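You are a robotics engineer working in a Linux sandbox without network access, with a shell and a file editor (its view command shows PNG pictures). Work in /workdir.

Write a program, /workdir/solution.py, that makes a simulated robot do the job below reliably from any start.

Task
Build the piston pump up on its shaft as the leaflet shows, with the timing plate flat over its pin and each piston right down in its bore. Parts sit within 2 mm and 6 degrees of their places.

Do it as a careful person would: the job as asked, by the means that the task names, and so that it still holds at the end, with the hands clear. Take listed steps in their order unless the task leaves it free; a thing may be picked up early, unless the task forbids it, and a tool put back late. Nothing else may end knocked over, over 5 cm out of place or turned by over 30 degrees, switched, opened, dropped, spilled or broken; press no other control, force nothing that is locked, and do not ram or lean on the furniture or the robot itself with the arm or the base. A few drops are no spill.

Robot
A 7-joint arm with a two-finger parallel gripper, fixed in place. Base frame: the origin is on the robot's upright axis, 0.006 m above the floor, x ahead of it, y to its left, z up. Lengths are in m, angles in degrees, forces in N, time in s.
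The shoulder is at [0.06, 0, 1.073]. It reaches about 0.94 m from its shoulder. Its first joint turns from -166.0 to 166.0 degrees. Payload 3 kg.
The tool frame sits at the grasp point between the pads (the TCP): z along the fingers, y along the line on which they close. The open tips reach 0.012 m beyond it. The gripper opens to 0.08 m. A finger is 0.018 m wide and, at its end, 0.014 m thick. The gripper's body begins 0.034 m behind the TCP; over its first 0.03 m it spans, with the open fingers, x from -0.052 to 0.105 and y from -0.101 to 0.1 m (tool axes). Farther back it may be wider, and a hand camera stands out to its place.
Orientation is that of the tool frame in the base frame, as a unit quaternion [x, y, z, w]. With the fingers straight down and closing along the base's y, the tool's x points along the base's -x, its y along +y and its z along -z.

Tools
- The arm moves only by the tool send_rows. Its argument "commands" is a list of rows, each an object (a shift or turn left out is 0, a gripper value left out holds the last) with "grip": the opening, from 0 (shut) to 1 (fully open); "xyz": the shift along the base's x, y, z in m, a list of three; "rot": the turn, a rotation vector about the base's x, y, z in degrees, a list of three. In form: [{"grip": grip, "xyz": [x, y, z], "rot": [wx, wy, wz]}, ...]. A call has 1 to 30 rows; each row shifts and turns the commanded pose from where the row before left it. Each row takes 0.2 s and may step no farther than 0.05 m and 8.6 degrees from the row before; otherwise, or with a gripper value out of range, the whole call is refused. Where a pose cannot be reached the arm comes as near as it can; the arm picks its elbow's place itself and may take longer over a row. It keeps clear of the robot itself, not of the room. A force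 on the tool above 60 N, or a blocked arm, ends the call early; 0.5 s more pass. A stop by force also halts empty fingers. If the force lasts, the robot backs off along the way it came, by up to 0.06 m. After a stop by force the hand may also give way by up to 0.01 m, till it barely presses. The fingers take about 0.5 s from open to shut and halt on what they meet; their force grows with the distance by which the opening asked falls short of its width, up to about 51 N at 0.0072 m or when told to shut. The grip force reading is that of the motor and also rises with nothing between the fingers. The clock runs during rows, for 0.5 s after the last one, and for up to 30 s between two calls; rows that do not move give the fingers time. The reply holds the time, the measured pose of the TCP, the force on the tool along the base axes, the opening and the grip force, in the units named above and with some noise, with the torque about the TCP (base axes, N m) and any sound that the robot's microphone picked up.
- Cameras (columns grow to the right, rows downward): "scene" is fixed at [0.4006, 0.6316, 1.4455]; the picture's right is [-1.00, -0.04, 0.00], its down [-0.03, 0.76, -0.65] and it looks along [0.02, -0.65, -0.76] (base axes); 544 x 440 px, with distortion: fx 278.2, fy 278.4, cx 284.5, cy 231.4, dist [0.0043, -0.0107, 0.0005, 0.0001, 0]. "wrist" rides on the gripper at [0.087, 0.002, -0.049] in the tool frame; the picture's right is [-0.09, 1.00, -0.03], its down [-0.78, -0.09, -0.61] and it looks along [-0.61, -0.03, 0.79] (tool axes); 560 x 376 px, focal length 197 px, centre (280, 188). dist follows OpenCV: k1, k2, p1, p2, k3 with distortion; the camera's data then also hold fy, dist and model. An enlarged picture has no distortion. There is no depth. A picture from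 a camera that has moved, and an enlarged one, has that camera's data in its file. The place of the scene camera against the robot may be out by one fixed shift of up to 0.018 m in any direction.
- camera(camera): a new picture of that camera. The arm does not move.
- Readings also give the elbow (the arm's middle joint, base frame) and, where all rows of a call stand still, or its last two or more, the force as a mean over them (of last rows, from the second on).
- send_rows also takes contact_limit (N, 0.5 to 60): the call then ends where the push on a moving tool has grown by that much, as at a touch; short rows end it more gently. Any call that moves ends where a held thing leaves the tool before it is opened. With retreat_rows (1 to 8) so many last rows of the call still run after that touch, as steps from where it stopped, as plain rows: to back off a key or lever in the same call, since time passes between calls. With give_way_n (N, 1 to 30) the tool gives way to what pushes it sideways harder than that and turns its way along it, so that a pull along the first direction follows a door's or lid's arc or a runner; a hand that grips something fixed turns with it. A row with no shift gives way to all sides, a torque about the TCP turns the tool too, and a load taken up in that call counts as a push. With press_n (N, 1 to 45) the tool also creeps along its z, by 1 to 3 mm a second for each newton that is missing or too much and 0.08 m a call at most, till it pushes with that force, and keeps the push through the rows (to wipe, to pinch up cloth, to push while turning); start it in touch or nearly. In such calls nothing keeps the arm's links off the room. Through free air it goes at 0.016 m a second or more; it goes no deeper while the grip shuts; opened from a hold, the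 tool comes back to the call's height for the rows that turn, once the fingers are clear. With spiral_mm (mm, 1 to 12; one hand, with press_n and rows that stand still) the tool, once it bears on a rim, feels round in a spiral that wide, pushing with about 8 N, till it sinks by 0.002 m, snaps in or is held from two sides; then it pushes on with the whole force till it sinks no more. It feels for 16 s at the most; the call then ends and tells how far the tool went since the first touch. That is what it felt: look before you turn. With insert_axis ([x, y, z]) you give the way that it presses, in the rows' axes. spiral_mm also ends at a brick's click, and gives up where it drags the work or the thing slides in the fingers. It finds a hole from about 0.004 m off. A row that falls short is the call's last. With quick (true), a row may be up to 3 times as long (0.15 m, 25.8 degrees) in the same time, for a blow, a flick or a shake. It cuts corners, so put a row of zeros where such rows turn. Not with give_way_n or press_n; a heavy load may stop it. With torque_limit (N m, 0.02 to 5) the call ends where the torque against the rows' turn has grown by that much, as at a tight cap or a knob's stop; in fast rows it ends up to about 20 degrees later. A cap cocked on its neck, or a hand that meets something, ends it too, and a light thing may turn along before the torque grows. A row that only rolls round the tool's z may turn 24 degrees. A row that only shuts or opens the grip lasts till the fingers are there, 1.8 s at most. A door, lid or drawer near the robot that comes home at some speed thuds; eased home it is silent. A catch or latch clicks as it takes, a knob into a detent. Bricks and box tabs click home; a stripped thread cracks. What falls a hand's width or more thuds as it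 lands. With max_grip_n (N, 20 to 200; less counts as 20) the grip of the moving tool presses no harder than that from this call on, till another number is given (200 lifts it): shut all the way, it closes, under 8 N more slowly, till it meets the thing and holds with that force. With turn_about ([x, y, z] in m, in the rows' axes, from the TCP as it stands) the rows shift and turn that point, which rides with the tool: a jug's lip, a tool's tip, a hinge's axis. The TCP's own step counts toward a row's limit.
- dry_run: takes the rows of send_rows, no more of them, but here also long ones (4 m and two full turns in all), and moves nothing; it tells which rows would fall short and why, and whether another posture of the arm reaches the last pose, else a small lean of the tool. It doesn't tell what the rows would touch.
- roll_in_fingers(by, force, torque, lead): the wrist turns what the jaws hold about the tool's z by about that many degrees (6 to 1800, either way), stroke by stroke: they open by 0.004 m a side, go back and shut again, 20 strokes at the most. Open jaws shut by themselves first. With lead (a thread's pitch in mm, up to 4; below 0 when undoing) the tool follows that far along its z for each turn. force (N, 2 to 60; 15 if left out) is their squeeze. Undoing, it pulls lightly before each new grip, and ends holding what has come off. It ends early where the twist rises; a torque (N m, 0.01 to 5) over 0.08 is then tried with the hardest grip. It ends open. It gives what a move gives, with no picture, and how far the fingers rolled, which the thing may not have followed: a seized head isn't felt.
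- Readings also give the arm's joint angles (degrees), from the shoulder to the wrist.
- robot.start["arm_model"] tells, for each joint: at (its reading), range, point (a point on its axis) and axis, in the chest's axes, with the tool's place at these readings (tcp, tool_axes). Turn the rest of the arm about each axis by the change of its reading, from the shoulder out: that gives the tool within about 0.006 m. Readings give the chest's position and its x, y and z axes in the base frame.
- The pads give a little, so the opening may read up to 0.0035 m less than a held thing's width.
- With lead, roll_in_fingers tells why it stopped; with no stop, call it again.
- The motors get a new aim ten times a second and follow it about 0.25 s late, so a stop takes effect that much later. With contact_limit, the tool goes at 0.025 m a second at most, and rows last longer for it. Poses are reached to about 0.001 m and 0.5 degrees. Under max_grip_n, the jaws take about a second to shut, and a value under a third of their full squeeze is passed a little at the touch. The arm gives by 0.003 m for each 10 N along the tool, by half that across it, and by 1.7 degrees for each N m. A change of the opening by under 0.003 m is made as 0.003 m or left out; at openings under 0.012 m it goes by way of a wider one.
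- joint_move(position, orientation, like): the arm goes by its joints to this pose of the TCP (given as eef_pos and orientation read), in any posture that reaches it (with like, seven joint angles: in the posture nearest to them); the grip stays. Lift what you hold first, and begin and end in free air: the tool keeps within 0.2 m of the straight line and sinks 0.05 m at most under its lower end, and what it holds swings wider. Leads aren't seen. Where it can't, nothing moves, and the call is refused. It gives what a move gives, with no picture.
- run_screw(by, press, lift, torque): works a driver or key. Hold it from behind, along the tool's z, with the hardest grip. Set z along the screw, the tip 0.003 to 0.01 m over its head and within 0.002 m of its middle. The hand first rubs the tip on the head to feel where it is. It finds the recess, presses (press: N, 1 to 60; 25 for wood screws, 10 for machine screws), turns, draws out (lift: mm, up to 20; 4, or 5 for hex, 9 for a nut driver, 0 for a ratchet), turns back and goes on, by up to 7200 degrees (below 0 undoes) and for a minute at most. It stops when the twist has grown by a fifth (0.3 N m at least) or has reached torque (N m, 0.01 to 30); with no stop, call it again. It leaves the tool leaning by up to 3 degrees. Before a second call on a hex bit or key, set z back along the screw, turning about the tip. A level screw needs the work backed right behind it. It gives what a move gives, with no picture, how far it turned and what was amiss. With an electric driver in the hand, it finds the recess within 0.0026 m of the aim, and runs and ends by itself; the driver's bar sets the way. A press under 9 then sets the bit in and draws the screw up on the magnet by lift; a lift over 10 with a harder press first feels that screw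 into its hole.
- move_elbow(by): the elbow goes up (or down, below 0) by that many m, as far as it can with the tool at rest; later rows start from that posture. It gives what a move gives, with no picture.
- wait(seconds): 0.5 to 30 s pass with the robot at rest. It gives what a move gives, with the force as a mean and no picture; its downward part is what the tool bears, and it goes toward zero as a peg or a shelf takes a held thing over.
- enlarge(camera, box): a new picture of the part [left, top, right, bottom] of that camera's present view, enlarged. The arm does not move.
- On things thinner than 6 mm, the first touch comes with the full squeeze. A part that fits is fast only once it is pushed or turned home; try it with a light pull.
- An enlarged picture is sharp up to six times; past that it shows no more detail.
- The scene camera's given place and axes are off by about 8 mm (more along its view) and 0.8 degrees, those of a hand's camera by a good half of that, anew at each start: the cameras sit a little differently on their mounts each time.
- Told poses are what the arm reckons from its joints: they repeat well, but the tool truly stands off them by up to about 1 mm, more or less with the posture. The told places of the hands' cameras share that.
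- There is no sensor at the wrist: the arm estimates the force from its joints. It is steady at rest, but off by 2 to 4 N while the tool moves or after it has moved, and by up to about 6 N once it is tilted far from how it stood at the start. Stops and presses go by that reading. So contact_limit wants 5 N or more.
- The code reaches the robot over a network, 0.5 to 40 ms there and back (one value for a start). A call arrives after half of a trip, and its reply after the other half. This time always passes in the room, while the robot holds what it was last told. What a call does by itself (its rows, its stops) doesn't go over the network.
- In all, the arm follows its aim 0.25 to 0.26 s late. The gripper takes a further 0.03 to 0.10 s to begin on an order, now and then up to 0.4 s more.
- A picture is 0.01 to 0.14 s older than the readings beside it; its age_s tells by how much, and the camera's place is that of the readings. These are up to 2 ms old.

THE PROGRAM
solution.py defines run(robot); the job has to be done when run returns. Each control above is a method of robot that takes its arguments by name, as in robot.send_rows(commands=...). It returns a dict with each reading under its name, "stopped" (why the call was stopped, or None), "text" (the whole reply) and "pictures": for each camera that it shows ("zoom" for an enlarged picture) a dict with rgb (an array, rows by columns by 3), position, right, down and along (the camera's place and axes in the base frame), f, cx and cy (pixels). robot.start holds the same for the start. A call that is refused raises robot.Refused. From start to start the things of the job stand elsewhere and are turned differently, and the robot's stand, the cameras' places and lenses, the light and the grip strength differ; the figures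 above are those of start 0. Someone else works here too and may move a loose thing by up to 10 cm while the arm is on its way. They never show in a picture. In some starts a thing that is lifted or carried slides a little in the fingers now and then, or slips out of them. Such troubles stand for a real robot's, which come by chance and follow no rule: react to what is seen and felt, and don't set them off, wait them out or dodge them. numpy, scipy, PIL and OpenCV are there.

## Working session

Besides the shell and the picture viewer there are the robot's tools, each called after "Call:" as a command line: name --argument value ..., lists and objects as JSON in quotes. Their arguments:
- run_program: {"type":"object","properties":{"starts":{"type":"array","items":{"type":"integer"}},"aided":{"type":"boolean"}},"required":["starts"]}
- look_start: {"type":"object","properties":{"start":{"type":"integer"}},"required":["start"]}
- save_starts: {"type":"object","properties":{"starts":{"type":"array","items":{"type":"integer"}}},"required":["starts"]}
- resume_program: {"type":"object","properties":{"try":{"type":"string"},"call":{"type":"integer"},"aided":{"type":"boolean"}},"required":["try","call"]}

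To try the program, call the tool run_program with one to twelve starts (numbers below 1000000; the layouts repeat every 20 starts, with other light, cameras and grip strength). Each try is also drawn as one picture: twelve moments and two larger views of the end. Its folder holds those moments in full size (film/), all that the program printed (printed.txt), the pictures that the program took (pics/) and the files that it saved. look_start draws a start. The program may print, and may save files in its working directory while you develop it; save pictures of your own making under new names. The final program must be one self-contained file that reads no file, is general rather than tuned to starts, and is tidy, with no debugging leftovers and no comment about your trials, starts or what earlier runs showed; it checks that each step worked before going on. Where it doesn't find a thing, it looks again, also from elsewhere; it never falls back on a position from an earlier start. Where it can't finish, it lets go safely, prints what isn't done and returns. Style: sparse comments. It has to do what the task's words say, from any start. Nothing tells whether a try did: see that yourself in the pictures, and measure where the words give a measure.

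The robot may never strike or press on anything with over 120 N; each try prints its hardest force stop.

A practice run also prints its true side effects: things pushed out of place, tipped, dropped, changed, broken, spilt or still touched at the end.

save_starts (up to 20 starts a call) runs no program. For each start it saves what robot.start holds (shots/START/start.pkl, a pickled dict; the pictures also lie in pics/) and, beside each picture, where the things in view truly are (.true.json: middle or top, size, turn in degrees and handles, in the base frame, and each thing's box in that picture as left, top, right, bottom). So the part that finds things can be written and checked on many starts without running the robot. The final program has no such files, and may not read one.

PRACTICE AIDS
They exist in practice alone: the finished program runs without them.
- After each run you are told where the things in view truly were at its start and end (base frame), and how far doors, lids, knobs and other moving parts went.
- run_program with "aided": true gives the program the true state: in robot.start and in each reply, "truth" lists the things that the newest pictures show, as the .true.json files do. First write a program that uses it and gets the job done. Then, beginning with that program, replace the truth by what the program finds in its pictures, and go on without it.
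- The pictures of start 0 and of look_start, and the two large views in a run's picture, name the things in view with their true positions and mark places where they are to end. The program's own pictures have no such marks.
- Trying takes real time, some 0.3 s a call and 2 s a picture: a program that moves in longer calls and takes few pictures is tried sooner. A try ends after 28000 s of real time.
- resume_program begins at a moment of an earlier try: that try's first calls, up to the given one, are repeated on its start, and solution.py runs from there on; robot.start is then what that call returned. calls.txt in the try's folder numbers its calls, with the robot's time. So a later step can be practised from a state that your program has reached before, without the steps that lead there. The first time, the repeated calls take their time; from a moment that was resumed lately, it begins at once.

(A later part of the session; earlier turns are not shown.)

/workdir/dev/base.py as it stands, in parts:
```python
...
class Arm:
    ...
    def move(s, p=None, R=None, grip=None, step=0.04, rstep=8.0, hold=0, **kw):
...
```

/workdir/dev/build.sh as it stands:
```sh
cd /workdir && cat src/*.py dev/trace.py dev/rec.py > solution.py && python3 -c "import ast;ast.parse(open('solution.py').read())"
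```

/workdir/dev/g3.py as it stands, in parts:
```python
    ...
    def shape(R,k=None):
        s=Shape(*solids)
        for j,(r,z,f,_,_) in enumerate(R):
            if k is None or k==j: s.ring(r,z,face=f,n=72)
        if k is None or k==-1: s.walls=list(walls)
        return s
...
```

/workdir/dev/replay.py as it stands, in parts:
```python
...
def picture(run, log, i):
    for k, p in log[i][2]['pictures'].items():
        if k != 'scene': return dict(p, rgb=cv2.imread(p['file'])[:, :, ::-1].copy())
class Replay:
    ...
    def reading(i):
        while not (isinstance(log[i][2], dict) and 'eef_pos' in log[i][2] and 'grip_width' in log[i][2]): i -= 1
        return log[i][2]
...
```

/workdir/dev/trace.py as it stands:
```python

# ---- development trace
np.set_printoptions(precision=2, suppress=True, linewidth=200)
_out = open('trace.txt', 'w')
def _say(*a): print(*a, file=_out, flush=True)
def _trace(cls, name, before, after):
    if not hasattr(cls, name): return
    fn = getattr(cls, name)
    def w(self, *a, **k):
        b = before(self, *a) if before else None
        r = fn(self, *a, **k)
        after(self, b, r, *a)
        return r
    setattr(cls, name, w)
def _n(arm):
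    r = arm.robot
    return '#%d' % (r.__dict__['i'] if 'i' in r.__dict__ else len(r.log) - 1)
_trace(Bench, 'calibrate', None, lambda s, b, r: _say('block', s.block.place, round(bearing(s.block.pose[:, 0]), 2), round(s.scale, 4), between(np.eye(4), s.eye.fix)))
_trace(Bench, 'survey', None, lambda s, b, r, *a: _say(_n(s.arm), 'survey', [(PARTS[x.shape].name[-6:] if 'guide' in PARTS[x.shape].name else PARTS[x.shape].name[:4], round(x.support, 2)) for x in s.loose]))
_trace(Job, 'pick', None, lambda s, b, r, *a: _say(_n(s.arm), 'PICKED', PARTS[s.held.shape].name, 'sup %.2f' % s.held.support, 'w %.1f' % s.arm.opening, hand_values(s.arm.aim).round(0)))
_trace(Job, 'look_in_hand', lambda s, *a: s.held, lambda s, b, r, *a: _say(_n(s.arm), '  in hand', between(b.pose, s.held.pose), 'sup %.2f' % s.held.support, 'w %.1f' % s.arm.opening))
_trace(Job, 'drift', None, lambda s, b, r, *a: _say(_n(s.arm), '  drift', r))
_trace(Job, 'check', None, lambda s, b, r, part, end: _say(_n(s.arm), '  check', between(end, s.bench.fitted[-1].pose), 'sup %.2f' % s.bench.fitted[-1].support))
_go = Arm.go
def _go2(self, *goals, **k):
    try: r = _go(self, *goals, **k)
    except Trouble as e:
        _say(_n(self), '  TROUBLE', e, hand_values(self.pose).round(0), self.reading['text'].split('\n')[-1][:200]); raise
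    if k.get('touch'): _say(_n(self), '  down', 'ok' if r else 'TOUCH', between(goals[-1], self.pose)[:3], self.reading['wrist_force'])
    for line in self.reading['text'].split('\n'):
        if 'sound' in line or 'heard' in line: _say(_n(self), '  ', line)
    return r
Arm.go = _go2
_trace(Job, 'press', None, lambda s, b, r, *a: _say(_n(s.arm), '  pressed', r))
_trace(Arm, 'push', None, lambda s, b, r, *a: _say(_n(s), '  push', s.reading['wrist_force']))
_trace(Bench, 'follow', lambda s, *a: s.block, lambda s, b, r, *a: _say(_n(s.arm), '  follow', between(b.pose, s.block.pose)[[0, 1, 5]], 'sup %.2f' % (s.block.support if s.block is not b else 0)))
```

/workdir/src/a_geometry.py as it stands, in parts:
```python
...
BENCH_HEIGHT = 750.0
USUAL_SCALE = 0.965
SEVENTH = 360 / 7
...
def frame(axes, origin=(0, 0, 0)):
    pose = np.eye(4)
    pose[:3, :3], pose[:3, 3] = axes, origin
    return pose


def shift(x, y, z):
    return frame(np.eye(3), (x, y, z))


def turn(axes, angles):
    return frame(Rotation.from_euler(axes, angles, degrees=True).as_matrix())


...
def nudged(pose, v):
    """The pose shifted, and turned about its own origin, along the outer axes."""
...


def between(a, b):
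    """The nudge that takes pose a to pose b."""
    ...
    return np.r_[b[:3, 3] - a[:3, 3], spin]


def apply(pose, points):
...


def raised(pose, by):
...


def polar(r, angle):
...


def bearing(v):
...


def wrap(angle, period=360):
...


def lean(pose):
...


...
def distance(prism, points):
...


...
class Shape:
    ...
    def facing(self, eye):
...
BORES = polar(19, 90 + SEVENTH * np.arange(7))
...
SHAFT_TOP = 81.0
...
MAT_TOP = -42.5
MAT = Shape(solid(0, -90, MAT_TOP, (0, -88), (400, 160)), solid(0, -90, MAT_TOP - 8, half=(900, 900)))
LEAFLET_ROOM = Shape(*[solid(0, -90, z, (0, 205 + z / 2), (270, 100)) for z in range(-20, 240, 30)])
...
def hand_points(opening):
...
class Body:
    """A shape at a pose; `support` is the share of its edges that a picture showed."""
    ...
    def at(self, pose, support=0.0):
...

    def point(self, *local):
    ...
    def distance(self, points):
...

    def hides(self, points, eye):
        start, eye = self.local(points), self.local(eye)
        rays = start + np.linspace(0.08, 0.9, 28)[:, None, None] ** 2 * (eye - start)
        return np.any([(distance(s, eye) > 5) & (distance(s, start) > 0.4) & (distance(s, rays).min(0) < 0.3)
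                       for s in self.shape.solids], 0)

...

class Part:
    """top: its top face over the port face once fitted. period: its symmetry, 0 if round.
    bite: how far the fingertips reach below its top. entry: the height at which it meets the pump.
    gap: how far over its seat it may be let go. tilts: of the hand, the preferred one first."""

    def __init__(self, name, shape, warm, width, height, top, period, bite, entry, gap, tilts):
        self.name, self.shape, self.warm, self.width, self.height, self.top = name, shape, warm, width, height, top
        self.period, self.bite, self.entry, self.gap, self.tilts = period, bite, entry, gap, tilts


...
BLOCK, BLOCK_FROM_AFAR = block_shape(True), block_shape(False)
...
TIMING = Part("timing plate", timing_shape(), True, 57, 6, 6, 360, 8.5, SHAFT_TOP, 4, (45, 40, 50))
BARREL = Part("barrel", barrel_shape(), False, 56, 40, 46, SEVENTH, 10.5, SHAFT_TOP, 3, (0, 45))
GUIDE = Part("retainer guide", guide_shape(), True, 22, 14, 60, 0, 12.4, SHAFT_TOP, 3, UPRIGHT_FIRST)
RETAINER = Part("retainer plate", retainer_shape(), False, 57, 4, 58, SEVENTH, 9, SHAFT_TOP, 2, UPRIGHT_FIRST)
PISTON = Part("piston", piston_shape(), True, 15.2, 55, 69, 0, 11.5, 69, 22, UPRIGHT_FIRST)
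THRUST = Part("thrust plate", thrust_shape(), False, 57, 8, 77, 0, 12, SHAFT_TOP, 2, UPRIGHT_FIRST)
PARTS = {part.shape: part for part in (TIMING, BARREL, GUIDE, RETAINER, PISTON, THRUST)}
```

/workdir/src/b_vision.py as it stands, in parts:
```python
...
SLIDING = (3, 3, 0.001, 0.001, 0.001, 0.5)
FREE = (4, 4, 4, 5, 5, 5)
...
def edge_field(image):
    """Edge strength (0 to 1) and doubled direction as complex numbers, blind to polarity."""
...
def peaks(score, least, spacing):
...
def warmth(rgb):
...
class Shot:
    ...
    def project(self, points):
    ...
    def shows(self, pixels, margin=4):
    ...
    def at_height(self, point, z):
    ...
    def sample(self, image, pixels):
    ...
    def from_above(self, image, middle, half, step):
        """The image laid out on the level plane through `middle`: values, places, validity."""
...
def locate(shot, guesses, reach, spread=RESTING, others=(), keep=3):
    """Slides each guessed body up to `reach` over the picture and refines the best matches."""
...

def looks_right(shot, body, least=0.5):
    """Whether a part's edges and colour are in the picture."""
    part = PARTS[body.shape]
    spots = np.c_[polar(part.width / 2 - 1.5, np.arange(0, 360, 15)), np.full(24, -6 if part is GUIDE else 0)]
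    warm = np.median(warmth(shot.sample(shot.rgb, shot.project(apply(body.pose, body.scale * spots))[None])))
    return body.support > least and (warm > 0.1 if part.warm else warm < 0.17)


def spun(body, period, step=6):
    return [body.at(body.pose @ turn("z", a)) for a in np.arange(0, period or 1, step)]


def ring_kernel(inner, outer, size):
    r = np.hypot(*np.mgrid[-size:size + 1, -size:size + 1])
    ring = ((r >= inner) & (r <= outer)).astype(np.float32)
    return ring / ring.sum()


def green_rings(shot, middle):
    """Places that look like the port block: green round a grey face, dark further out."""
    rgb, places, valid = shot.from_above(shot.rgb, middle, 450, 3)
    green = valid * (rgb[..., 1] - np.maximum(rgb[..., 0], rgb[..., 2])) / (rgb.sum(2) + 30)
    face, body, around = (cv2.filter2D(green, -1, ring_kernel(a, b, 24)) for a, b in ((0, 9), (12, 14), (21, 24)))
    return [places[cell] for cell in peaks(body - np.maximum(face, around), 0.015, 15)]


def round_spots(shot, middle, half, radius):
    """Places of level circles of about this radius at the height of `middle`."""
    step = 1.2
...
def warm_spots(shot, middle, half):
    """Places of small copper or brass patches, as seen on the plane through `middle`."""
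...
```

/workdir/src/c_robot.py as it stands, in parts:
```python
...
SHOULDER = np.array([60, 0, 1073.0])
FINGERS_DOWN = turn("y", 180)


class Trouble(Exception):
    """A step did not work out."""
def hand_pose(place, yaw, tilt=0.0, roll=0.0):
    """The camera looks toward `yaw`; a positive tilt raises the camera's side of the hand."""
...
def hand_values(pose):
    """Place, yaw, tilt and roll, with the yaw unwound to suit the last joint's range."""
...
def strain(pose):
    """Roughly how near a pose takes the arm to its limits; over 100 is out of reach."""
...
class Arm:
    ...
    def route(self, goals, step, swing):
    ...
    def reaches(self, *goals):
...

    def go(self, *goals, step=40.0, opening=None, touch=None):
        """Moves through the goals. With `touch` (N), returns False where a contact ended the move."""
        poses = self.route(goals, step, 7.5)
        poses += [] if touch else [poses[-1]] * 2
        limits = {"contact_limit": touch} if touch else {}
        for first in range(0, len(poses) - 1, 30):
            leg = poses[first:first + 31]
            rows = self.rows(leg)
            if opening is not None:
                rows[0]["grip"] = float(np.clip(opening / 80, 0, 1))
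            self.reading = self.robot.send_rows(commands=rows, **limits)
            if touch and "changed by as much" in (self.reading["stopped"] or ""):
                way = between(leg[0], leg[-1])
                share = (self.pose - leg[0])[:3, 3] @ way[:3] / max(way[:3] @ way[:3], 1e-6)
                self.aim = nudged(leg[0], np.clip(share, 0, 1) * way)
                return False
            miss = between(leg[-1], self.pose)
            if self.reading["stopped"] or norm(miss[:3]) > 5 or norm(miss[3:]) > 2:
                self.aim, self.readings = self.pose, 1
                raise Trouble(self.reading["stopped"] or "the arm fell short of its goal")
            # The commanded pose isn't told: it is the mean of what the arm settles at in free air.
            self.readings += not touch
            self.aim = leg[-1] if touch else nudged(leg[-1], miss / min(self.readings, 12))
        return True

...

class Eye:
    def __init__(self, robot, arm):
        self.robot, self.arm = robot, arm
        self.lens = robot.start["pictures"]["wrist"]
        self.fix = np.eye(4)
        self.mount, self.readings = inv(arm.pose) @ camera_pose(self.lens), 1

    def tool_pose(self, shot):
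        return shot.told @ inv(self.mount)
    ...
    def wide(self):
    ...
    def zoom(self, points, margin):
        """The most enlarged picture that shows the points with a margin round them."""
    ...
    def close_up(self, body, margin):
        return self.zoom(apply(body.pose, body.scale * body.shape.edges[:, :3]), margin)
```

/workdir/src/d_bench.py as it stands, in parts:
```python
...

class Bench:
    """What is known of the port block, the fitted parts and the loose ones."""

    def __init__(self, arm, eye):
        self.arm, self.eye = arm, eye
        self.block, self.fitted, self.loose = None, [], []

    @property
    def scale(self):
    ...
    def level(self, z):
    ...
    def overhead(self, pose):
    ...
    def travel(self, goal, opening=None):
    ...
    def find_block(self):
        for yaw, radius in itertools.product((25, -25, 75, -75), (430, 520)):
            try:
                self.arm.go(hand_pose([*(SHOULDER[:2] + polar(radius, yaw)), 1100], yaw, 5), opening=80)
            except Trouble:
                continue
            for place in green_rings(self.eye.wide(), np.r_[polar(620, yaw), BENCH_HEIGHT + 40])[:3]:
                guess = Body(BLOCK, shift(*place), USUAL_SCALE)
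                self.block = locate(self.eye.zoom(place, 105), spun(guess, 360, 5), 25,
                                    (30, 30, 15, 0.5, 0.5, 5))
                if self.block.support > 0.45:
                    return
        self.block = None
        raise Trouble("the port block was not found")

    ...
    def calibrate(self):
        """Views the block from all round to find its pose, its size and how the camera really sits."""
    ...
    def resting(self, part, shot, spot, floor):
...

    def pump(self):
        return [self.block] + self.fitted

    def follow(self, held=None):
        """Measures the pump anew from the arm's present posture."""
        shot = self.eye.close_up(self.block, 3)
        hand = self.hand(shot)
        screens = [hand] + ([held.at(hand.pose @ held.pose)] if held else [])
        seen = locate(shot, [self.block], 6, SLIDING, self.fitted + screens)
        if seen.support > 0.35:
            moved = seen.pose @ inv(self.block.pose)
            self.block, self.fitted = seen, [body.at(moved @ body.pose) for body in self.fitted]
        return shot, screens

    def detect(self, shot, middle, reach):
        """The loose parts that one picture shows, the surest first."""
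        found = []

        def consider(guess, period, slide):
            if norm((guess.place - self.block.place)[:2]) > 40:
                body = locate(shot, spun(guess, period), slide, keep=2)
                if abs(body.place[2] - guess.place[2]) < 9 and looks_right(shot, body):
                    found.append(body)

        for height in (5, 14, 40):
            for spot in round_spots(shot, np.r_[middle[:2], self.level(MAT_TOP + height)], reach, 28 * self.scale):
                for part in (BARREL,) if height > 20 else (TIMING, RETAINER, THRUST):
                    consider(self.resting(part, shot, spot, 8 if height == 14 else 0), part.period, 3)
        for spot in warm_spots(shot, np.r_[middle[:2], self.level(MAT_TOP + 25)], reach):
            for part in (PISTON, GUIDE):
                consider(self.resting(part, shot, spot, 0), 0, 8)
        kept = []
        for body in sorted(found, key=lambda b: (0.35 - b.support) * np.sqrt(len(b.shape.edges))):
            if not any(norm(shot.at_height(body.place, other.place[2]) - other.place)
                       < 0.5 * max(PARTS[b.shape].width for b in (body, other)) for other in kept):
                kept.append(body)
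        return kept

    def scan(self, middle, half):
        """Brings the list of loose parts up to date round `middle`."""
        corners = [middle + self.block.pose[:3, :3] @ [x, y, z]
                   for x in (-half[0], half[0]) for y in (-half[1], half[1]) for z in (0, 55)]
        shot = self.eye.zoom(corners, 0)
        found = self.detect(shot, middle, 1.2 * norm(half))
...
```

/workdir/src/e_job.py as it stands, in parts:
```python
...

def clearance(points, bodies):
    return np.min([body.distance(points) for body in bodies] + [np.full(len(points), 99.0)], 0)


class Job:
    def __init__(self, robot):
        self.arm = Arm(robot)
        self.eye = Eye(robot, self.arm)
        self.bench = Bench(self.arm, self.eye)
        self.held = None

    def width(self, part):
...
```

```bash
cd /workdir && python3 - <<'E'
p='src/a_geometry.py'; s=open(p).read()
old=s[s.index("    def hides(self"):s.index("class Part:")]
s=s.replace(old,'''    def corners(self):
        return apply(self.pose, self.scale * self.shape.edges[:, :3])

    def hides(self, points, eye):
        start, eye = self.local(points), self.local(eye)
        rays = start + np.linspace(0.08, 0.9, 28)[:, None, None] ** 2 * (eye - start)
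        return np.any([(distance(s, eye) > 5) & (distance(s, start) > 0.4) & (distance(s, rays).min(0) < 0.3)
                       for s in self.shape.solids], 0)

    def outline(self, eye, others=()):
        """The edge samples that show from `eye`, as pairs of nearby points in the shape's frame."""
        points, tangents = self.shape.facing(self.local(eye))
        places = apply(self.pose, points * self.scale)
        hidden = self.hides(places, eye) if len(self.shape.solids) > 1 else np.zeros(len(points), bool)
        for body in others:
            hidden |= body.hides(places, eye) | (body.distance(places) < -0.6)
        return np.stack([points, points + 0.1 * tangents])[:, ~hidden]


''')
open(p,'w').write(s)

p='src/b_vision.py'; s=open(p).read()
old=s[s.index("def looks_right"):s.index("def ring_kernel")]
s=s.replace(old,'''def looks_right(shot, body, least=0.5):
    """Whether a part's edges, and its colour on top or at the side, are in the picture."""
    part = PARTS[body.shape]
    r, z = part.width / 2, -6 if part is GUIDE else 0
    top = np.c_[polar(r - 1.5, np.arange(0, 360, 15)), np.full(24, z)]
    side = np.c_[polar(r, bearing(body.local(shot.eye)) + np.linspace(-50, 50, 24)), np.full(24, z - 3.5)]
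    colours = shot.sample(shot.rgb, shot.project(apply(body.pose, body.scale * np.stack([top, side]))))
    warm = np.median(warmth(colours), 1)
    return body.support > least and (warm.max() > 0.09 if part.warm else warm.min() < 0.17)


def spun(body, period, step=6):
    return [body.at(body.pose @ turn("z", a)) for a in np.arange(0, period or 1, step)]


def tumbled(part, middle, scale):
    """The ways in which a fallen part may lie round a place; for a piston that is its head."""
    leans = {PISTON: (25, 50, 70, 88, 110), GUIDE: (90, 115), BARREL: (10, 20, 90)}.get(part, (0, 10, 20, 32))
    depth = 5 if part is PISTON else part.height / 2
    bodies = []
    for angle in leans:
        for toward in np.linspace(0, 360, min(40, 1 + angle // 2), endpoint=False):
            pose = shift(*middle) @ turn("ZY", [toward, angle]) @ shift(0, 0, depth * scale)
            bodies += spun(Body(part.shape, pose, scale), part.period, 13)
    return bodies


''')
s+='''

def edge_map(shot, middle, half):
    """Where there are edges on the plane through `middle`, in 2 mm cells: edges, places, validity."""
    soft = cv2.GaussianBlur(shot.image, (0, 0), max(0.3, shot.f / norm(middle - shot.eye)))
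    image, places, valid = shot.from_above(soft, middle, half, 2)
    return (abs(edge_field(image)) > 0.6) & valid, places, valid


def busy_spots(shot, middle, half):
    edges, places, _ = edge_map(shot, middle, half)
    return [places[cell] for cell in peaks(cv2.GaussianBlur(edges.astype(np.float32), (0, 0), 10), 0.12, 8)[:16]]
'''
open(p,'w').write(s)

p='src/c_robot.py'; s=open(p).read()
old=s[s.index("    def go(self"):s.index("class Eye:")]
s=s.replace(old,'''    def send(self, rows, **limits):
        """Returns whether a contact limit ended the rows."""
        try:
            self.reading = self.robot.send_rows(commands=rows, **limits)
        except self.robot.Refused as refusal:
            raise Trouble(f"a move was refused: {refusal}") from refusal
        stopped = self.reading["stopped"]
        if stopped and "changed by as much" not in stopped:
            self.aim, self.readings = self.pose, 1
            raise Trouble(stopped)
        return bool(stopped)

    def go(self, *goals, step=40.0, opening=None):
        """Moves through the goals in free air."""
        poses = self.route(goals, step, 7.5)
        rows = self.rows(poses + [poses[-1]] * 2)
        if opening is not None:
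            rows[0]["grip"] = float(min(opening / 80, 1))
        for first in range(0, len(rows), 30):
            self.send(rows[first:first + 30])
        miss = between(poses[-1], self.pose)
        if norm(miss[:3]) > 5 or norm(miss[3:]) > 2:
            self.aim, self.readings = self.pose, 1
            raise Trouble("the arm fell short of its goal")
        # The commanded pose isn't told: it is the mean of what the arm settles at.
        self.readings += 1
        self.aim = nudged(poses[-1], miss / min(self.readings, 12))

    def feel(self, goal, force, step=1.6):
        """Moves slowly to the goal. Returns False where a contact of that force (N) ended the move."""
        poses = self.route([goal], step, 7.5)
        for first in range(0, len(poses) - 1, 30):
            leg = poses[first:first + 31]
            if self.send(self.rows(leg), contact_limit=force):
                way = between(leg[0], leg[-1])
                share = (self.pose - leg[0])[:3, 3] @ way[:3] / max(way[:3] @ way[:3], 1e-6)
                self.aim = nudged(leg[0], np.clip(share, 0, 1) * way)
                return False
            self.aim = leg[-1]
        return True

    def relax(self):
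        """Takes the push off whatever the hand rests on."""
        sunk = max(0.0, self.pose[2, 3] - self.aim[2, 3])
        self.send([{"xyz": [0, 0, float(sunk) / 1000]}] + STILL)
        self.aim = raised(self.aim, sunk)

    def push(self, level, firm, most):
        """Bears down till it is stopped at `level` with a firm force (N), or elsewhere with the most."""
        rest, start = np.array(self.reading["wrist_force"]), self.pose
        for _ in range(40):
            force, height = self.reading["wrist_force"] - rest, self.pose[2, 3] - level
            if force[2] > (firm if height < 1 else most) or height < -4 or norm((self.pose - start)[:2, 3]) > 3.5:
                return
            step = np.r_[0.1 * (force - np.clip(force, -4, 4))[:2], -3 if force[2] < 30 else -1.5]
            self.send([{"xyz": (step / 1000).tolist()}])
            self.aim = shift(*step) @ self.aim

    def grip(self, opening):
        self.send([{"grip": float(min(opening / 80, 1))}] + STILL)


''').replace('FINGERS_DOWN = turn("y", 180)\n','FINGERS_DOWN = turn("y", 180)\nSTILL = [{"xyz": [0, 0, 0]}] * 2\n')
s=s.replace("self.zoom(apply(body.pose, body.scale * body.shape.edges[:, :3]), margin)","self.zoom(body.corners(), margin)")
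open(p,'w').write(s)

p='src/d_bench.py'; s=open(p).read()
old=s[s.index("            for place in green_rings"):s.index("        self.block = None\n        raise")]
s=s.replace(old,'''            wide = self.eye.wide()
            for place in green_rings(wide, np.r_[polar(620, yaw), BENCH_HEIGHT + 40])[:3]:
                guesses = [Body(BLOCK_FROM_AFAR, shift(*wide.at_height(place, place[2] + dz)), USUAL_SCALE)
                           for dz in range(-30, 31, 10)]
                seen = locate(self.eye.zoom(place, 105), [g for guess in guesses for g in spun(guess, 180, 4)],
                              25, (30, 30, 15, 0.5, 0.5, 5))
                if seen.support > 0.6:
                    self.block = Body(BLOCK, seen.pose, seen.scale)
                    return
''').replace("        self.block = None\n        raise","        raise")
s=s[:s.index("    def follow(self")]+'''    def follow(self, held=None):
        """Measures the pump anew from the arm's present posture."""
        shot = self.eye.close_up(self.block, 3)
        hand = self.hand(shot)
        screens = self.fitted + [hand] + ([held.at(hand.pose @ held.pose)] if held else [])
        seen = locate(shot, [self.block], 6, SLIDING, screens)
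        if seen.support > 0.45:
            moved = seen.pose @ inv(self.block.pose)
            self.block, self.fitted = seen, [body.at(moved @ body.pose) for body in self.fitted]

    def known(self, part):
        return [body for body in self.loose if body.shape is part.shape]

    def detect(self, shot, middle, reach):
        """The parts that stand upright on the mat or on a stand."""
        guesses = []
        for height in (5, 14, 40):
            for spot in round_spots(shot, np.r_[middle[:2], self.level(MAT_TOP + height)], reach, 28 * self.scale):
                for part in (BARREL,) if height > 20 else (TIMING, RETAINER, THRUST):
                    guesses.append((self.resting(part, shot, spot, 8 if height == 14 else 0), part.period, 3))
        for spot in warm_spots(shot, np.r_[middle[:2], self.level(MAT_TOP + 25)], reach):
            guesses += [(self.resting(part, shot, spot, 0), 0, 8) for part in (PISTON, GUIDE)]
        for guess, period, slide in guesses:
            if norm((guess.place - self.block.place)[:2]) > 40:
                body = locate(shot, spun(guess, period), slide, keep=2)
                if abs(body.place[2] - guess.place[2]) < 9 and looks_right(shot, body):
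                    yield body

    def detect_fallen(self, shot, middle, reach, part):
        spots = (warm_spots if part in (PISTON, GUIDE) else busy_spots)(shot, middle + [0, 0, 15], reach)
        for spot in spots:
            ray = np.linspace(shot.eye, shot.at_height(spot, middle[2]), 200)
            room = clearance(ray, self.pump() + [self.mat()]) - min(part.width, part.height + 12) / 2
            place = ray[np.argmax(room < 0) or -1]
            if self.block.local(place)[1] < 150:
                body = locate(shot, tumbled(part, place, self.scale), 4 + part.width / 4, FREE, keep=5)
                if norm(body.place - place) < 25 + part.width / 2 and looks_right(shot, body):
                    yield body

    def scan(self, middle, half, fallen=None):
        """Brings the list of loose parts up to date round a place on the mat."""
        middle = np.r_[middle[:2], self.level(MAT_TOP)]
        shot = self.eye.zoom([middle + self.block.pose[:3, :3] @ [x, y, z] for x in (-half[0], half[0])
                              for y in (-half[1], half[1]) for z in (0, 55)], 0)
        found, reach = [], 1.2 * norm(half)
        upright = list(self.detect(shot, middle, reach))
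        others = list(self.detect_fallen(shot, middle, reach, fallen)) if fallen else []
        for body in sorted(upright + others,
                           key=lambda b: (0.35 + 0.1 * (b in others) - b.support) * np.sqrt(len(b.shape.edges))):
            if not any(coincide(shot, body, other) for other in found + self.fitted[4:]):
                found.append(body)
        screens = found + [self.hand(shot)] + self.pump()
        for old in self.loose:
            if any(norm(old.place - new.place) < 10 for new in found):
                continue
            in_view = shot.shows(shot.project(old.place), 25) and not any(
                body.hides(old.place[None], shot.eye)[0] for body in screens)
            if not in_view or locate(shot, [old], 4, FREE, screens).support > 0.45:
                found.append(old)
        self.loose = found

    def view(self, middle, yaw):
        """Puts the camera over a place on the mat, as near as the arm easily gets."""
        out = middle[:2] - polar(45, yaw) - SHOULDER[:2]
        place = SHOULDER[:2] + polar(np.clip(norm(out), 330, 740), bearing(out))
        self.travel(hand_pose([*place, self.level(175)], yaw, 10))

    def survey(self, swing=0, fallen=None, rows=(-175, 0), columns=(300, 100, -100, -300)):
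        for x in columns:
            self.view(self.block.point(0.85 * x, -85, 0), bearing(self.block.pose[:, 1]) + swing)
            for y in rows:
                self.scan(self.block.point(x, y, 0), (135, 110), fallen)

    def bare_spot(self):
        """A place on the mat in front of the block with nothing near it."""
        middle = self.block.point(0, -150, MAT_TOP)
        self.view(middle, bearing(middle - SHOULDER))
        edges, places, valid = edge_map(self.eye.zoom(middle, 170), middle, 220)
        local = self.block.local(places)
        bare = valid & ~edges & (abs(local[..., 0]) < 380) & (abs(local[..., 1] + 150) < 90)
        room = 2 * cv2.distanceTransform(bare.astype(np.uint8), cv2.DIST_L2, 5)
        score = np.minimum(room, 80) - 0.1 * abs(norm((places - SHOULDER)[..., :2], axis=2) - 540)
        return places[np.unravel_index(score.argmax(), score.shape)]
'''
s=s.replace('''class Bench:''','''def clearance(points, bodies):
    return np.min([body.distance(points) for body in bodies] + [np.full(len(points), 99.0)], 0)


def coincide(shot, a, b):
    """Whether two bodies are readings of the same thing in a picture."""
    apart = norm(shot.at_height(a.place, b.place[2]) - b.place)
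    return apart < 0.5 * max(PARTS[a.shape].width, PARTS[b.shape].width)


class Bench:''').replace('''    def pump(self):''','''    def mat(self):
        return Body(MAT, self.block.pose, self.scale)

    def pump(self):''')
open(p,'w').write(s)

open('src/e_job.py','w').write('''

# ---------------------------------------------------------------- planning

SPINS = np.arange(28) * 360 / 28


def span(held):
    """The width of a part between the fingers."""
    part = PARTS[held.shape]
    return held.scale * (part.height if abs(held.pose[1, 2]) > 0.7 else part.width)


def fingers_at(place, yaw, tilt, bite):
    """The hand with its pads' middle over a place and its fingertips `bite` below it."""
    corner = 8.7 * abs(polar(1, tilt)).sum()
    return hand_pose(np.add(place, [0, 0, corner - bite]), yaw, tilt) @ shift(0, 0, -3)


def grasps(body):
    """Groups of hand poses for taking a part, the better groups first, and how much higher each may be."""
    part = PARTS[body.shape]
    if lean(body.pose) < 40:
        return [[body.pose @ fingers_at((0, 0, 0), spin, tilt, part.bite * body.scale) for spin in SPINS]
                for tilt in part.tilts], part.bite - 2.5
    toward = bearing(body.pose[:, 2])
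    holds = [body.point(0, 0, -depth) for depth in {PISTON: (5, 25, 45), GUIDE: (10,)}.get(part, (part.height / 2,))]
    groups = [[fingers_at(holds[0], toward, tilt, 7)] for tilt in (45, 52, 38)]
    groups += [[fingers_at(hold, toward + side, tilt, 7) for hold in holds for side in (0, 180)]
               for tilt in (0, 20, -20)]
    if part is PISTON:
        groups.append([fingers_at(body.point(0, 0, -27.5), toward + side, 0, 6) @ shift(aside, 0, 0)
                       for side in (90, -90) for aside in (-4, 4)])
    return groups, 3


class Planner:
    def __init__(self, arm, bench):
        self.arm, self.bench = arm, bench
        self.failed = []

    def seats(self, part):
        """The poses in which the next part may end."""
        block, fitted, scale = self.bench.block, self.bench.fitted, self.bench.scale
        seat = raised(block.pose, part.top * scale)
        if part in (RETAINER, PISTON):
            seat = seat @ turn("z", wrap(bearing(fitted[1].pose[:, 0]) - bearing(seat[:, 0]), SEVENTH))
        if part is not PISTON:
            return [seat]
        bores = [seat @ shift(*scale * at, 0) for at in BORES]
        return [bore for bore in bores if all(norm(bore[:3, 3] - body.place) > 8 for body in fitted)]

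    def room(self, pose, opening, most, target=None):
        """How far the hand has to stay over a pose, and what that pose costs."""
        bench, cost = self.bench, strain(pose)
        if cost > 150 or pose[2, 2] > -0.3:
            return 0, np.inf
        points = apply(pose, hand_points(round(opening)))
        fixed = bench.pump() + [bench.mat()]
        near, lift = points[clearance(points, fixed) < most + 2], 0.0
        while len(near) and lift <= most and (gap := clearance(near + [0, 0, lift], fixed).min()) < 0.9:
            lift += 1.0 - gap
        others = [body for body in bench.loose if body is not target and norm(body.place - pose[:3, 3]) < 220]
        free = clearance(points + [0, 0, lift], others).min()
        if lift > most or free < 2:
            return lift, np.inf
        leaflet = Body(LEAFLET_ROOM, bench.block.pose).distance(points[::3]).min()
        beside = bench.block.distance(points + [0, 0, lift + 12]).min()
        return lift, (cost + lift + 0.5 * max(0, 15 - free) ** 2 + 2 * max(0, 5 - leaflet)
                      + max(0, 8 - beside) ** 2)

    def endings(self, held):
        """The poses in which a held part can be seated, with their costs, best first."""
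        part, options = PARTS[held.shape], []
        for seat in self.seats(part):
            spins = np.arange(0, 359, part.period) if part.period else SPINS
            if part is PISTON:
                radial = bearing(seat[:3, 3] - self.bench.block.place) - hand_values(seat @ inv(held.pose))[3]
                spins = radial + np.array([-15, 0, 15, 165, 180, 195])
            for spin in spins:
                end = seat @ turn("z", spin)
                options.append((self.room(end @ inv(held.pose), span(held) + 3, part.gap)[1], end))
        return sorted((option for option in options if option[0] < np.inf), key=lambda option: option[0])

    def reachable(self, *poses):
        over = self.bench.overhead
        return self.arm.reaches(*[p for pose in poses for p in (over(pose), pose, over(pose))])

    def grasp(self, body):
        """The best grasp from which a part can be seated, else one from which it can be moved."""
        groups, most = grasps(body)
        best, least, others = None, np.inf, []
        for rank, group in enumerate(groups):
            picks = []
            for pose in group:
                lift, cost = self.room(pose, span(body.at(inv(pose) @ body.pose)) + 14, most, body)
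                alike = [between(pose, other) for other in self.failed]
                if cost < np.inf and not any(norm(v[:3]) < 7 and norm(v[3:]) < 24 for v in alike):
                    picks.append((cost + 4 * rank, raised(pose, lift)))
            picks.sort(key=lambda pick: pick[0])
            others += picks[:2]
            for cost, pose in picks[:None if body.shape is TIMING.shape else 3]:
                held = body.at(inv(pose) @ body.pose)
                for more, end in self.endings(held)[:2] if cost < least else ():
                    if cost + more < least - 1 and self.reachable(pose, end @ inv(held.pose)):
                        best, least = (cost, pose), cost + more
            if best and best[0] < 4 * rank + 8:
                break
        if best:
            return best[1], True
        for _, pose in sorted(others, key=lambda pick: pick[0]):
            if self.reachable(pose):
                return pose, False
        self.failed.clear()
        raise Trouble(f"there is no way to take the {PARTS[body.shape].name}")

    def resting_pose(self, held, spot):
        """The hand's pose for setting a part on the mat: upright, or else lying handy for a slanted grasp."""
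        part, options = PARTS[held.shape], []
        for (angle, height), spin in itertools.product(((0, part.height), (90, part.width)), range(0, 360, 4)):
            rest = (shift(*spot + [0, 0, held.scale * height / 2])
                    @ turn("ZYZ", [bearing(spot - SHOULDER) + 115, angle, spin])
                    @ shift(0, 0, held.scale * part.height / 2))
            pose = rest @ inv(held.pose)
            lift, cost = self.room(pose, span(held) + 8, 3)
            options.append((cost + angle + abs(hand_values(pose)[5]), raised(pose, lift)))
        for cost, pose in sorted(options, key=lambda option: option[0])[::2][:30]:
            if cost < np.inf and self.reachable(pose):
                return pose
        return hand_pose(spot + [0, 0, 14], bearing(spot - SHOULDER))


# ---------------------------------------------------------------- the job

ORDER = (TIMING, BARREL, GUIDE, RETAINER) + (PISTON,) * 7 + (THRUST,)
IN_BORE = 29.7


def in_seat(body, seat):
    period = PARTS[body.shape].period
    turned = wrap(bearing(body.pose[:, 0]) - bearing(seat[:, 0]), period) if period else 0
    off = body.place - seat[:3, 3]
    return (body.support > 0.42 and norm(off[:2]) < 2.5 and abs(off[2]) < 1.6
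            and lean(body.pose) < 4 and abs(turned) < 4)


class Job:
    def __init__(self, robot):
        self.arm = Arm(robot)
        self.eye = Eye(robot, self.arm)
        self.bench = Bench(self.arm, self.eye)
        self.planner = Planner(self.arm, self.bench)
        self.held = None

    @property
    def left(self):
        return ORDER[len(self.bench.fitted):]

    def find(self, part):
        bench = self.bench
        searches = ({}, {"fallen": part, "swing": 35},
                    {"fallen": part, "swing": -25, "rows": (-260, -90, 80), "columns": range(-420, 421, 210)})
        for search in searches:
            if not bench.known(part):
                bench.survey(**search)
        if not bench.known(part):
            raise Trouble(f"the {part.name} was not found")

        def effort(body):
            failures = sum(norm(pose[:3, 3] - body.place) < 25 for pose in self.planner.failed)
            on_pump = norm((body.place - bench.block.place)[:2]) < 45
            return not on_pump, failures + (lean(body.pose) > 40), norm(body.place - SHOULDER)
        return min(bench.known(part), key=effort)

    def approach(self, part):
        """Hovers over a part, looking again at each stage. Returns it, the grasp and whether that can seat it."""
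        bench, arm = self.bench, self.arm
        body = self.find(part)
        bench.view(body.place, bearing(body.place - SHOULDER) + 40)
        bench.scan(body.place, (110, 110))
        if not bench.known(part):
            raise Trouble(f"the {part.name} is no longer where it was")
        body = min(bench.known(part), key=lambda other: norm(other.place - body.place))
        for _ in range(3):
            pose, direct = self.planner.grasp(body)
            hover = raised(pose, body.corners()[:, 2].max() + 30 - pose[2, 3])
            opening = max(40, span(body.at(inv(pose) @ body.pose)) + 14)
            if norm(between(arm.aim, hover)) < 20:
                arm.go(hover, opening=opening)
            else:
                bench.travel(hover, opening)
            shot = self.eye.close_up(body, 10)
            seen = locate(shot, [body], 10, FREE, bench.pump() + [bench.hand(shot)])
            bench.loose.remove(body)
            if not looks_right(shot, seen, 0.45):
                raise Trouble(f"the {part.name} is no longer where it was")
            bench.loose.append(seen)
            if norm(seen.place - body.place) < 5 and lean(inv(body.pose) @ seen.pose) < 4:
                pose = shift(*seen.place - body.place) @ pose
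                lift, _ = self.planner.room(pose, span(seen.at(inv(pose) @ seen.pose)) + 14, 3, seen)
                return seen, raised(pose, lift), direct
            body = seen
        raise Trouble(f"the {part.name} does not lie still")

    def pick(self, part):
        bench, arm = self.bench, self.arm
        body, pose, direct = self.approach(part)
        width = span(body.at(inv(pose) @ body.pose))
        clear = raised(pose, arm.aim[2, 3] - pose[2, 3])
        arm.go(raised(clear, -8), opening=width + 14)
        self.planner.failed.append(pose)
        arm.feel(pose, 6, step=2)
        arm.relax()
        if arm.pose[2, 3] > pose[2, 3] + 2.2:
            raise Trouble(f"the hand met something on its way down to the {part.name}")
        bench.loose.remove(body)
        arm.grip(width + 3)
        self.held = body.at(inv(arm.pose) @ body.pose)
        arm.grip(0)
        if abs(arm.opening + 1.2 - width) > 3.5:
            self.held = None
            raise Trouble(f"the fingers missed the {part.name}")
        if norm((body.place - bench.block.place)[:2]) < 45:
            clear = raised(bench.overhead(pose), -20)
        if not arm.feel(clear, 22, step=5):
            arm.feel(pose, 10)
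            self.held = None
            raise Trouble(f"the {part.name} is caught on something")
        self.planner.failed.pop()
        return direct

    def look_in_hand(self):
        """Measures how the part sits between the fingers. Returns whether it was made out."""
        expected = self.held.at(self.arm.pose @ self.held.pose)
        for margin, slide, swings in ((7, 5, (-4, 0, 4)), (25, 15, range(-80, 81, 4))):
            shot = self.eye.close_up(expected, margin)
            hand = self.bench.hand(shot)
            guesses = [self.held.at(hand.pose @ turn("y", a) @ self.held.pose) for a in swings]
            seen = locate(shot, guesses, slide, FREE, [hand] + self.bench.pump())
            if seen.support > 0.5:
                self.held = seen.at(inv(hand.pose) @ seen.pose, seen.support)
                return True
        return False

    def release(self):
        self.arm.relax()
        self.arm.grip(span(self.held) + 6)
        self.held = None
        self.arm.go(raised(self.arm.aim, self.bench.level(SHAFT_TOP) + 40 - self.arm.aim[2, 3]), step=10)

    def put_down(self):
        spot = self.bench.bare_spot()
        self.look_in_hand()
        pose = self.planner.resting_pose(self.held, spot)
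        self.bench.travel(raised(pose, 55))
        self.arm.feel(pose, 6, step=2.5)
        self.release()
        self.bench.view(spot, bearing(spot - SHOULDER))
        self.bench.scan(spot, (100, 100), self.left[0])

    def insert(self, part):
        """Lowers the held part into its seat and lets go. Returns the seat."""
        bench, arm = self.bench, self.arm
        above = (part.entry + part.height - part.top) * bench.scale + 4
        on_block = None
        for _ in range(6):
            if on_block is None:
                ends = (end for _, end in self.planner.endings(self.held)[:12]
                        if self.planner.reachable(end @ inv(self.held.pose)))
                if (end := next(ends, None)) is None:
                    break
                bench.travel(raised(end @ inv(self.held.pose), above + 12))
                on_block = inv(bench.block.pose) @ end
            bench.follow(self.held)
            if not self.look_in_hand():
                raise Trouble(f"the {part.name} can't be made out in the fingers")
            end = bench.block.pose @ on_block
            if not part.period:
                end = end @ turn("z", bearing((inv(end) @ arm.pose @ self.held.pose)[:, 0]))
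            goal = end @ inv(self.held.pose)
            lift, cost = self.planner.room(goal, span(self.held) + 3, part.gap + 1)
            if cost == np.inf:
                on_block = None
                continue
            arm.go(raised(goal, above), step=5)
            arm.feel(raised(goal, lift + 0.3), 13)
            felt = arm.pose @ self.held.pose
            self.look_in_hand()
            seen = arm.pose @ self.held.pose
            now = seen if norm((seen - felt)[:3, 3]) > 2 or lean(seen) > 8 else felt
            if lean(now) < 8 and now[2, 3] - end[2, 3] < (IN_BORE * bench.scale if part is PISTON else lift + 2):
                self.release()
                return end
            arm.go(raised(goal, above + 8), step=5)
        raise Trouble(f"the {part.name} would not go in")

    def press(self, seat):
        """Pushes a piston home with the shut fingertips. Returns whether it felt home."""
        arm = self.arm
        radial = bearing(seat[:3, 3] - self.bench.block.place)
        home = min((hand_pose(seat[:3, 3] + [0, 0, 11.7], radial + side) for side in (180, 0)),
                   key=lambda pose: strain(pose) + norm(between(arm.aim, pose)[3:]) / 10)
        arm.go(raised(home, 42))
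        arm.grip(0)
        arm.feel(home, 6, step=4)
        arm.relax()
        arm.push(home[2, 3], 18, 46)
        proud = arm.pose[2, 3] - home[2, 3]
        arm.go(raised(home, 42), step=10)
        return proud < 2

    def inspect(self, guesses):
        shot = self.eye.zoom(np.vstack([guess.corners() for guess in guesses]), 8)
        return locate(shot, guesses, 3, FREE, self.bench.pump() + [self.bench.hand(shot)])

    def settle(self, part, seat):
        """Presses a piston down, and sees that the part lies in its seat."""
        bench = self.bench
        guesses = [Body(part.shape, raised(seat, dz), bench.scale) for dz in (0, 4)]
        if part is PISTON and not (self.press(seat) or self.press(seat)):
            raise Trouble("the piston does not go right down")
        for swing in (None, 0, 90):
            if swing is not None:
                self.arm.go(hand_pose(bench.block.point(0, 0, SHAFT_TOP + 40), bearing(seat[:3, 3] - SHOULDER) + swing))
            seen = self.inspect(guesses)
            if in_seat(seen, seat):
                pose = seat @ turn("z", bearing(seen.pose[:, 0]) - bearing(seat[:, 0]))
                bench.fitted.append(seen.at(pose))
                return
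        raise Trouble(f"the {part.name} is not in its seat")

    def check_pump(self):
        """Sees whether the last part still lies right, and whether the next one has ended up on the pump."""
        bench = self.bench
        ahead = bearing(bench.block.place - SHOULDER)
        bench.travel(hand_pose(bench.block.place + [*polar(20, ahead), SHAFT_TOP + 60], ahead), 80)
        bench.follow()
        if bench.fitted and bench.fitted[-1].shape is not PISTON.shape:
            last = bench.fitted.pop()
            seen = self.inspect(spun(last, PARTS[last.shape].period))
            if seen.support < 0.55 or in_seat(seen, last.pose):
                bench.fitted.append(last)
        part = self.left[0]
        seats = self.planner.seats(part)
        rises = np.arange(0, min(part.entry + part.height - part.top, 45), 4)
        seen = self.inspect([guess for seat in seats for rise in rises
                             for guess in spun(Body(part.shape, raised(seat, rise), bench.scale), part.period, 8)])
        if seen.support < 0.5:
            return
        bench.loose = [body for body in bench.loose if norm(body.place - seen.place) > 10]
        seat = min(seats, key=lambda seat: norm(seat[:3, 3] - seen.place))
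        off = seen.place - seat[:3, 3]
        if in_seat(seen, seat) or (part is PISTON and norm(off[:2]) < 4 and off[2] < IN_BORE * bench.scale):
            self.settle(part, seat @ turn("z", 0 if part is PISTON else -wrap(
                bearing(seat[:, 0]) - bearing(seen.pose[:, 0]))))
        else:
            bench.loose.append(seen)

    def let_go(self):
        """Leaves the hand empty and clear of everything."""
        arm = self.arm
        if self.held:
            arm.grip(0)
            if abs(arm.opening - span(self.held)) > 7.5:
                self.held = None
        if self.held:
            arm.go(self.bench.overhead(arm.aim), step=8)
            self.put_down()
        else:
            arm.grip(arm.opening + 8)
            arm.go(self.bench.overhead(arm.aim), step=10)

    def take_stock(self):
        """After a mishap: empties the hand and finds out where things are now."""
        bench, part, place = self.bench, self.left[0], self.arm.pose[:3, 3]
        self.let_go()
        if norm((place - bench.block.place)[:2]) < 110:
            self.check_pump()
        for swing, fallen in ((0, None), (0, part), (80, part)):
            if len(bench.known(part)) < self.left.count(part):
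                bench.view(place, bearing(place - SHOULDER) + swing)
                bench.scan(place, (130, 130), fallen)

    def fit_next(self):
        part = self.left[0]
        if self.pick(part):
            self.settle(part, self.insert(part))
        else:
            self.put_down()

    def set_up(self):
        self.bench.find_block()
        self.bench.calibrate()
        self.bench.survey()

    def run(self):
        step, tries, fitted = self.set_up, 0, 0
        while self.left and tries < 24:
            try:
                step()
                step = self.fit_next
            except Trouble as trouble:
                print(trouble)
                step = step if step == self.set_up else self.take_stock
            tries = tries + 1 if len(self.bench.fitted) <= fitted else 0
            fitted = max(fitted, len(self.bench.fitted))
        for _ in range(3 if self.bench.block else 0):
            try:
                self.let_go()
                break
            except Trouble as trouble:
                print(trouble)
        if self.left:
            print("Not fitted: " + ", ".join(part.name for part in self.left))


def run(robot):
    Job(robot).run()
''')
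open('dev/trace.py','w').write('''

# ---- development trace
np.set_printoptions(precision=2, suppress=True, linewidth=200)
_out = open('trace.txt', 'w')
def _say(*a): print(*a, file=_out, flush=True)
def _trace(cls, name, before, after):
    fn = getattr(cls, name)
    def w(self, *a, **k):
        b = before(self, *a) if before else None
        r = fn(self, *a, **k)
        after(self, b, r, *a)
        return r
    setattr(cls, name, w)
def _n(arm):
    r = arm.robot
    return '#%d' % (r.__dict__['i'] if 'i' in r.__dict__ else len(r.log) - 1)
def _nm(x): return 'guid' if x.shape is GUIDE.shape else PARTS[x.shape].name[:4]
def _bd(x): return '%s(%d,%d,%d l%d %.2f)' % (_nm(x), *x.place, lean(x.pose), x.support)
_ti = Trouble.__init__
def _ti2(self, *a): _ti(self, *a); _say(_n(_job[0].arm), 'TROUBLE', *a, hand_values(_job[0].arm.pose).round(0))
Trouble.__init__ = _ti2
_job = []
_trace(Job, '__init__', None, lambda s, b, r, *a: _job.insert(0, s))
_trace(Bench, 'calibrate', None, lambda s, b, r: _say('block', s.block.place, round(bearing(s.block.pose[:, 0]), 2), round(s.scale, 4), between(np.eye(4), s.eye.fix)))
_trace(Bench, 'survey', None, lambda s, b, r, *a: _say(_n(s.arm), 'survey', ' '.join('%s %.2f' % (_nm(x), x.support) for x in s.loose)))
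_trace(Bench, 'scan', None, lambda s, b, r, *a: len(a) > 2 and a[2] and _say(_n(s.arm), 'scan', ' '.join(_bd(x) for x in s.known(a[2]))))
_trace(Job, 'approach', None, lambda s, b, r, *a: _say(_n(s.arm), 'APPROACH', _bd(r[0]), hand_values(r[1]).round(0), r[2]))
_trace(Job, 'look_in_hand', lambda s, *a: s.held, lambda s, b, r, *a: _say(_n(s.arm), '  in hand', _nm(b), between(b.pose, s.held.pose), 'sup %.2f' % (s.held.support * r), 'w %.1f' % s.arm.opening))
_trace(Job, 'inspect', None, lambda s, b, r, g: _say(_n(s.arm), '  inspect', _nm(r), between(g[0].pose, r.pose), 'sup %.2f' % r.support))
_trace(Bench, 'follow', lambda s, *a: s.block, lambda s, b, r, *a: _say(_n(s.arm), '  follow', between(b.pose, s.block.pose)[[0, 1, 5]], 'sup %.2f' % (s.block.support if s.block is not b else 0)))
_trace(Arm, 'feel', None, lambda s, b, r, goal, f: _say(_n(s), '  feel%d' % f, 'ok' if r else 'TOUCH', between(goal, s.pose)[:3], s.reading['wrist_force']))
_trace(Arm, 'push', None, lambda s, b, r, level, *a: _say(_n(s), '  push', round(s.pose[2, 3] - level, 2), s.reading['wrist_force']))
_trace(Arm, 'send', None, lambda s, b, r, *a: [_say(_n(s), '  ', l) for l in s.reading['text'].split('\\n') if 'heard' in l])
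_trace(Job, 'put_down', lambda s: _say(_n(s.arm), 'PUT DOWN'), lambda *a: 0)
_trace(Job, 'settle', None, lambda s, b, r, *a: _say(_n(s.arm), 'FITTED', len(s.bench.fitted)))
''')
E
sh dev/build.sh
```

```text
(no output)
```

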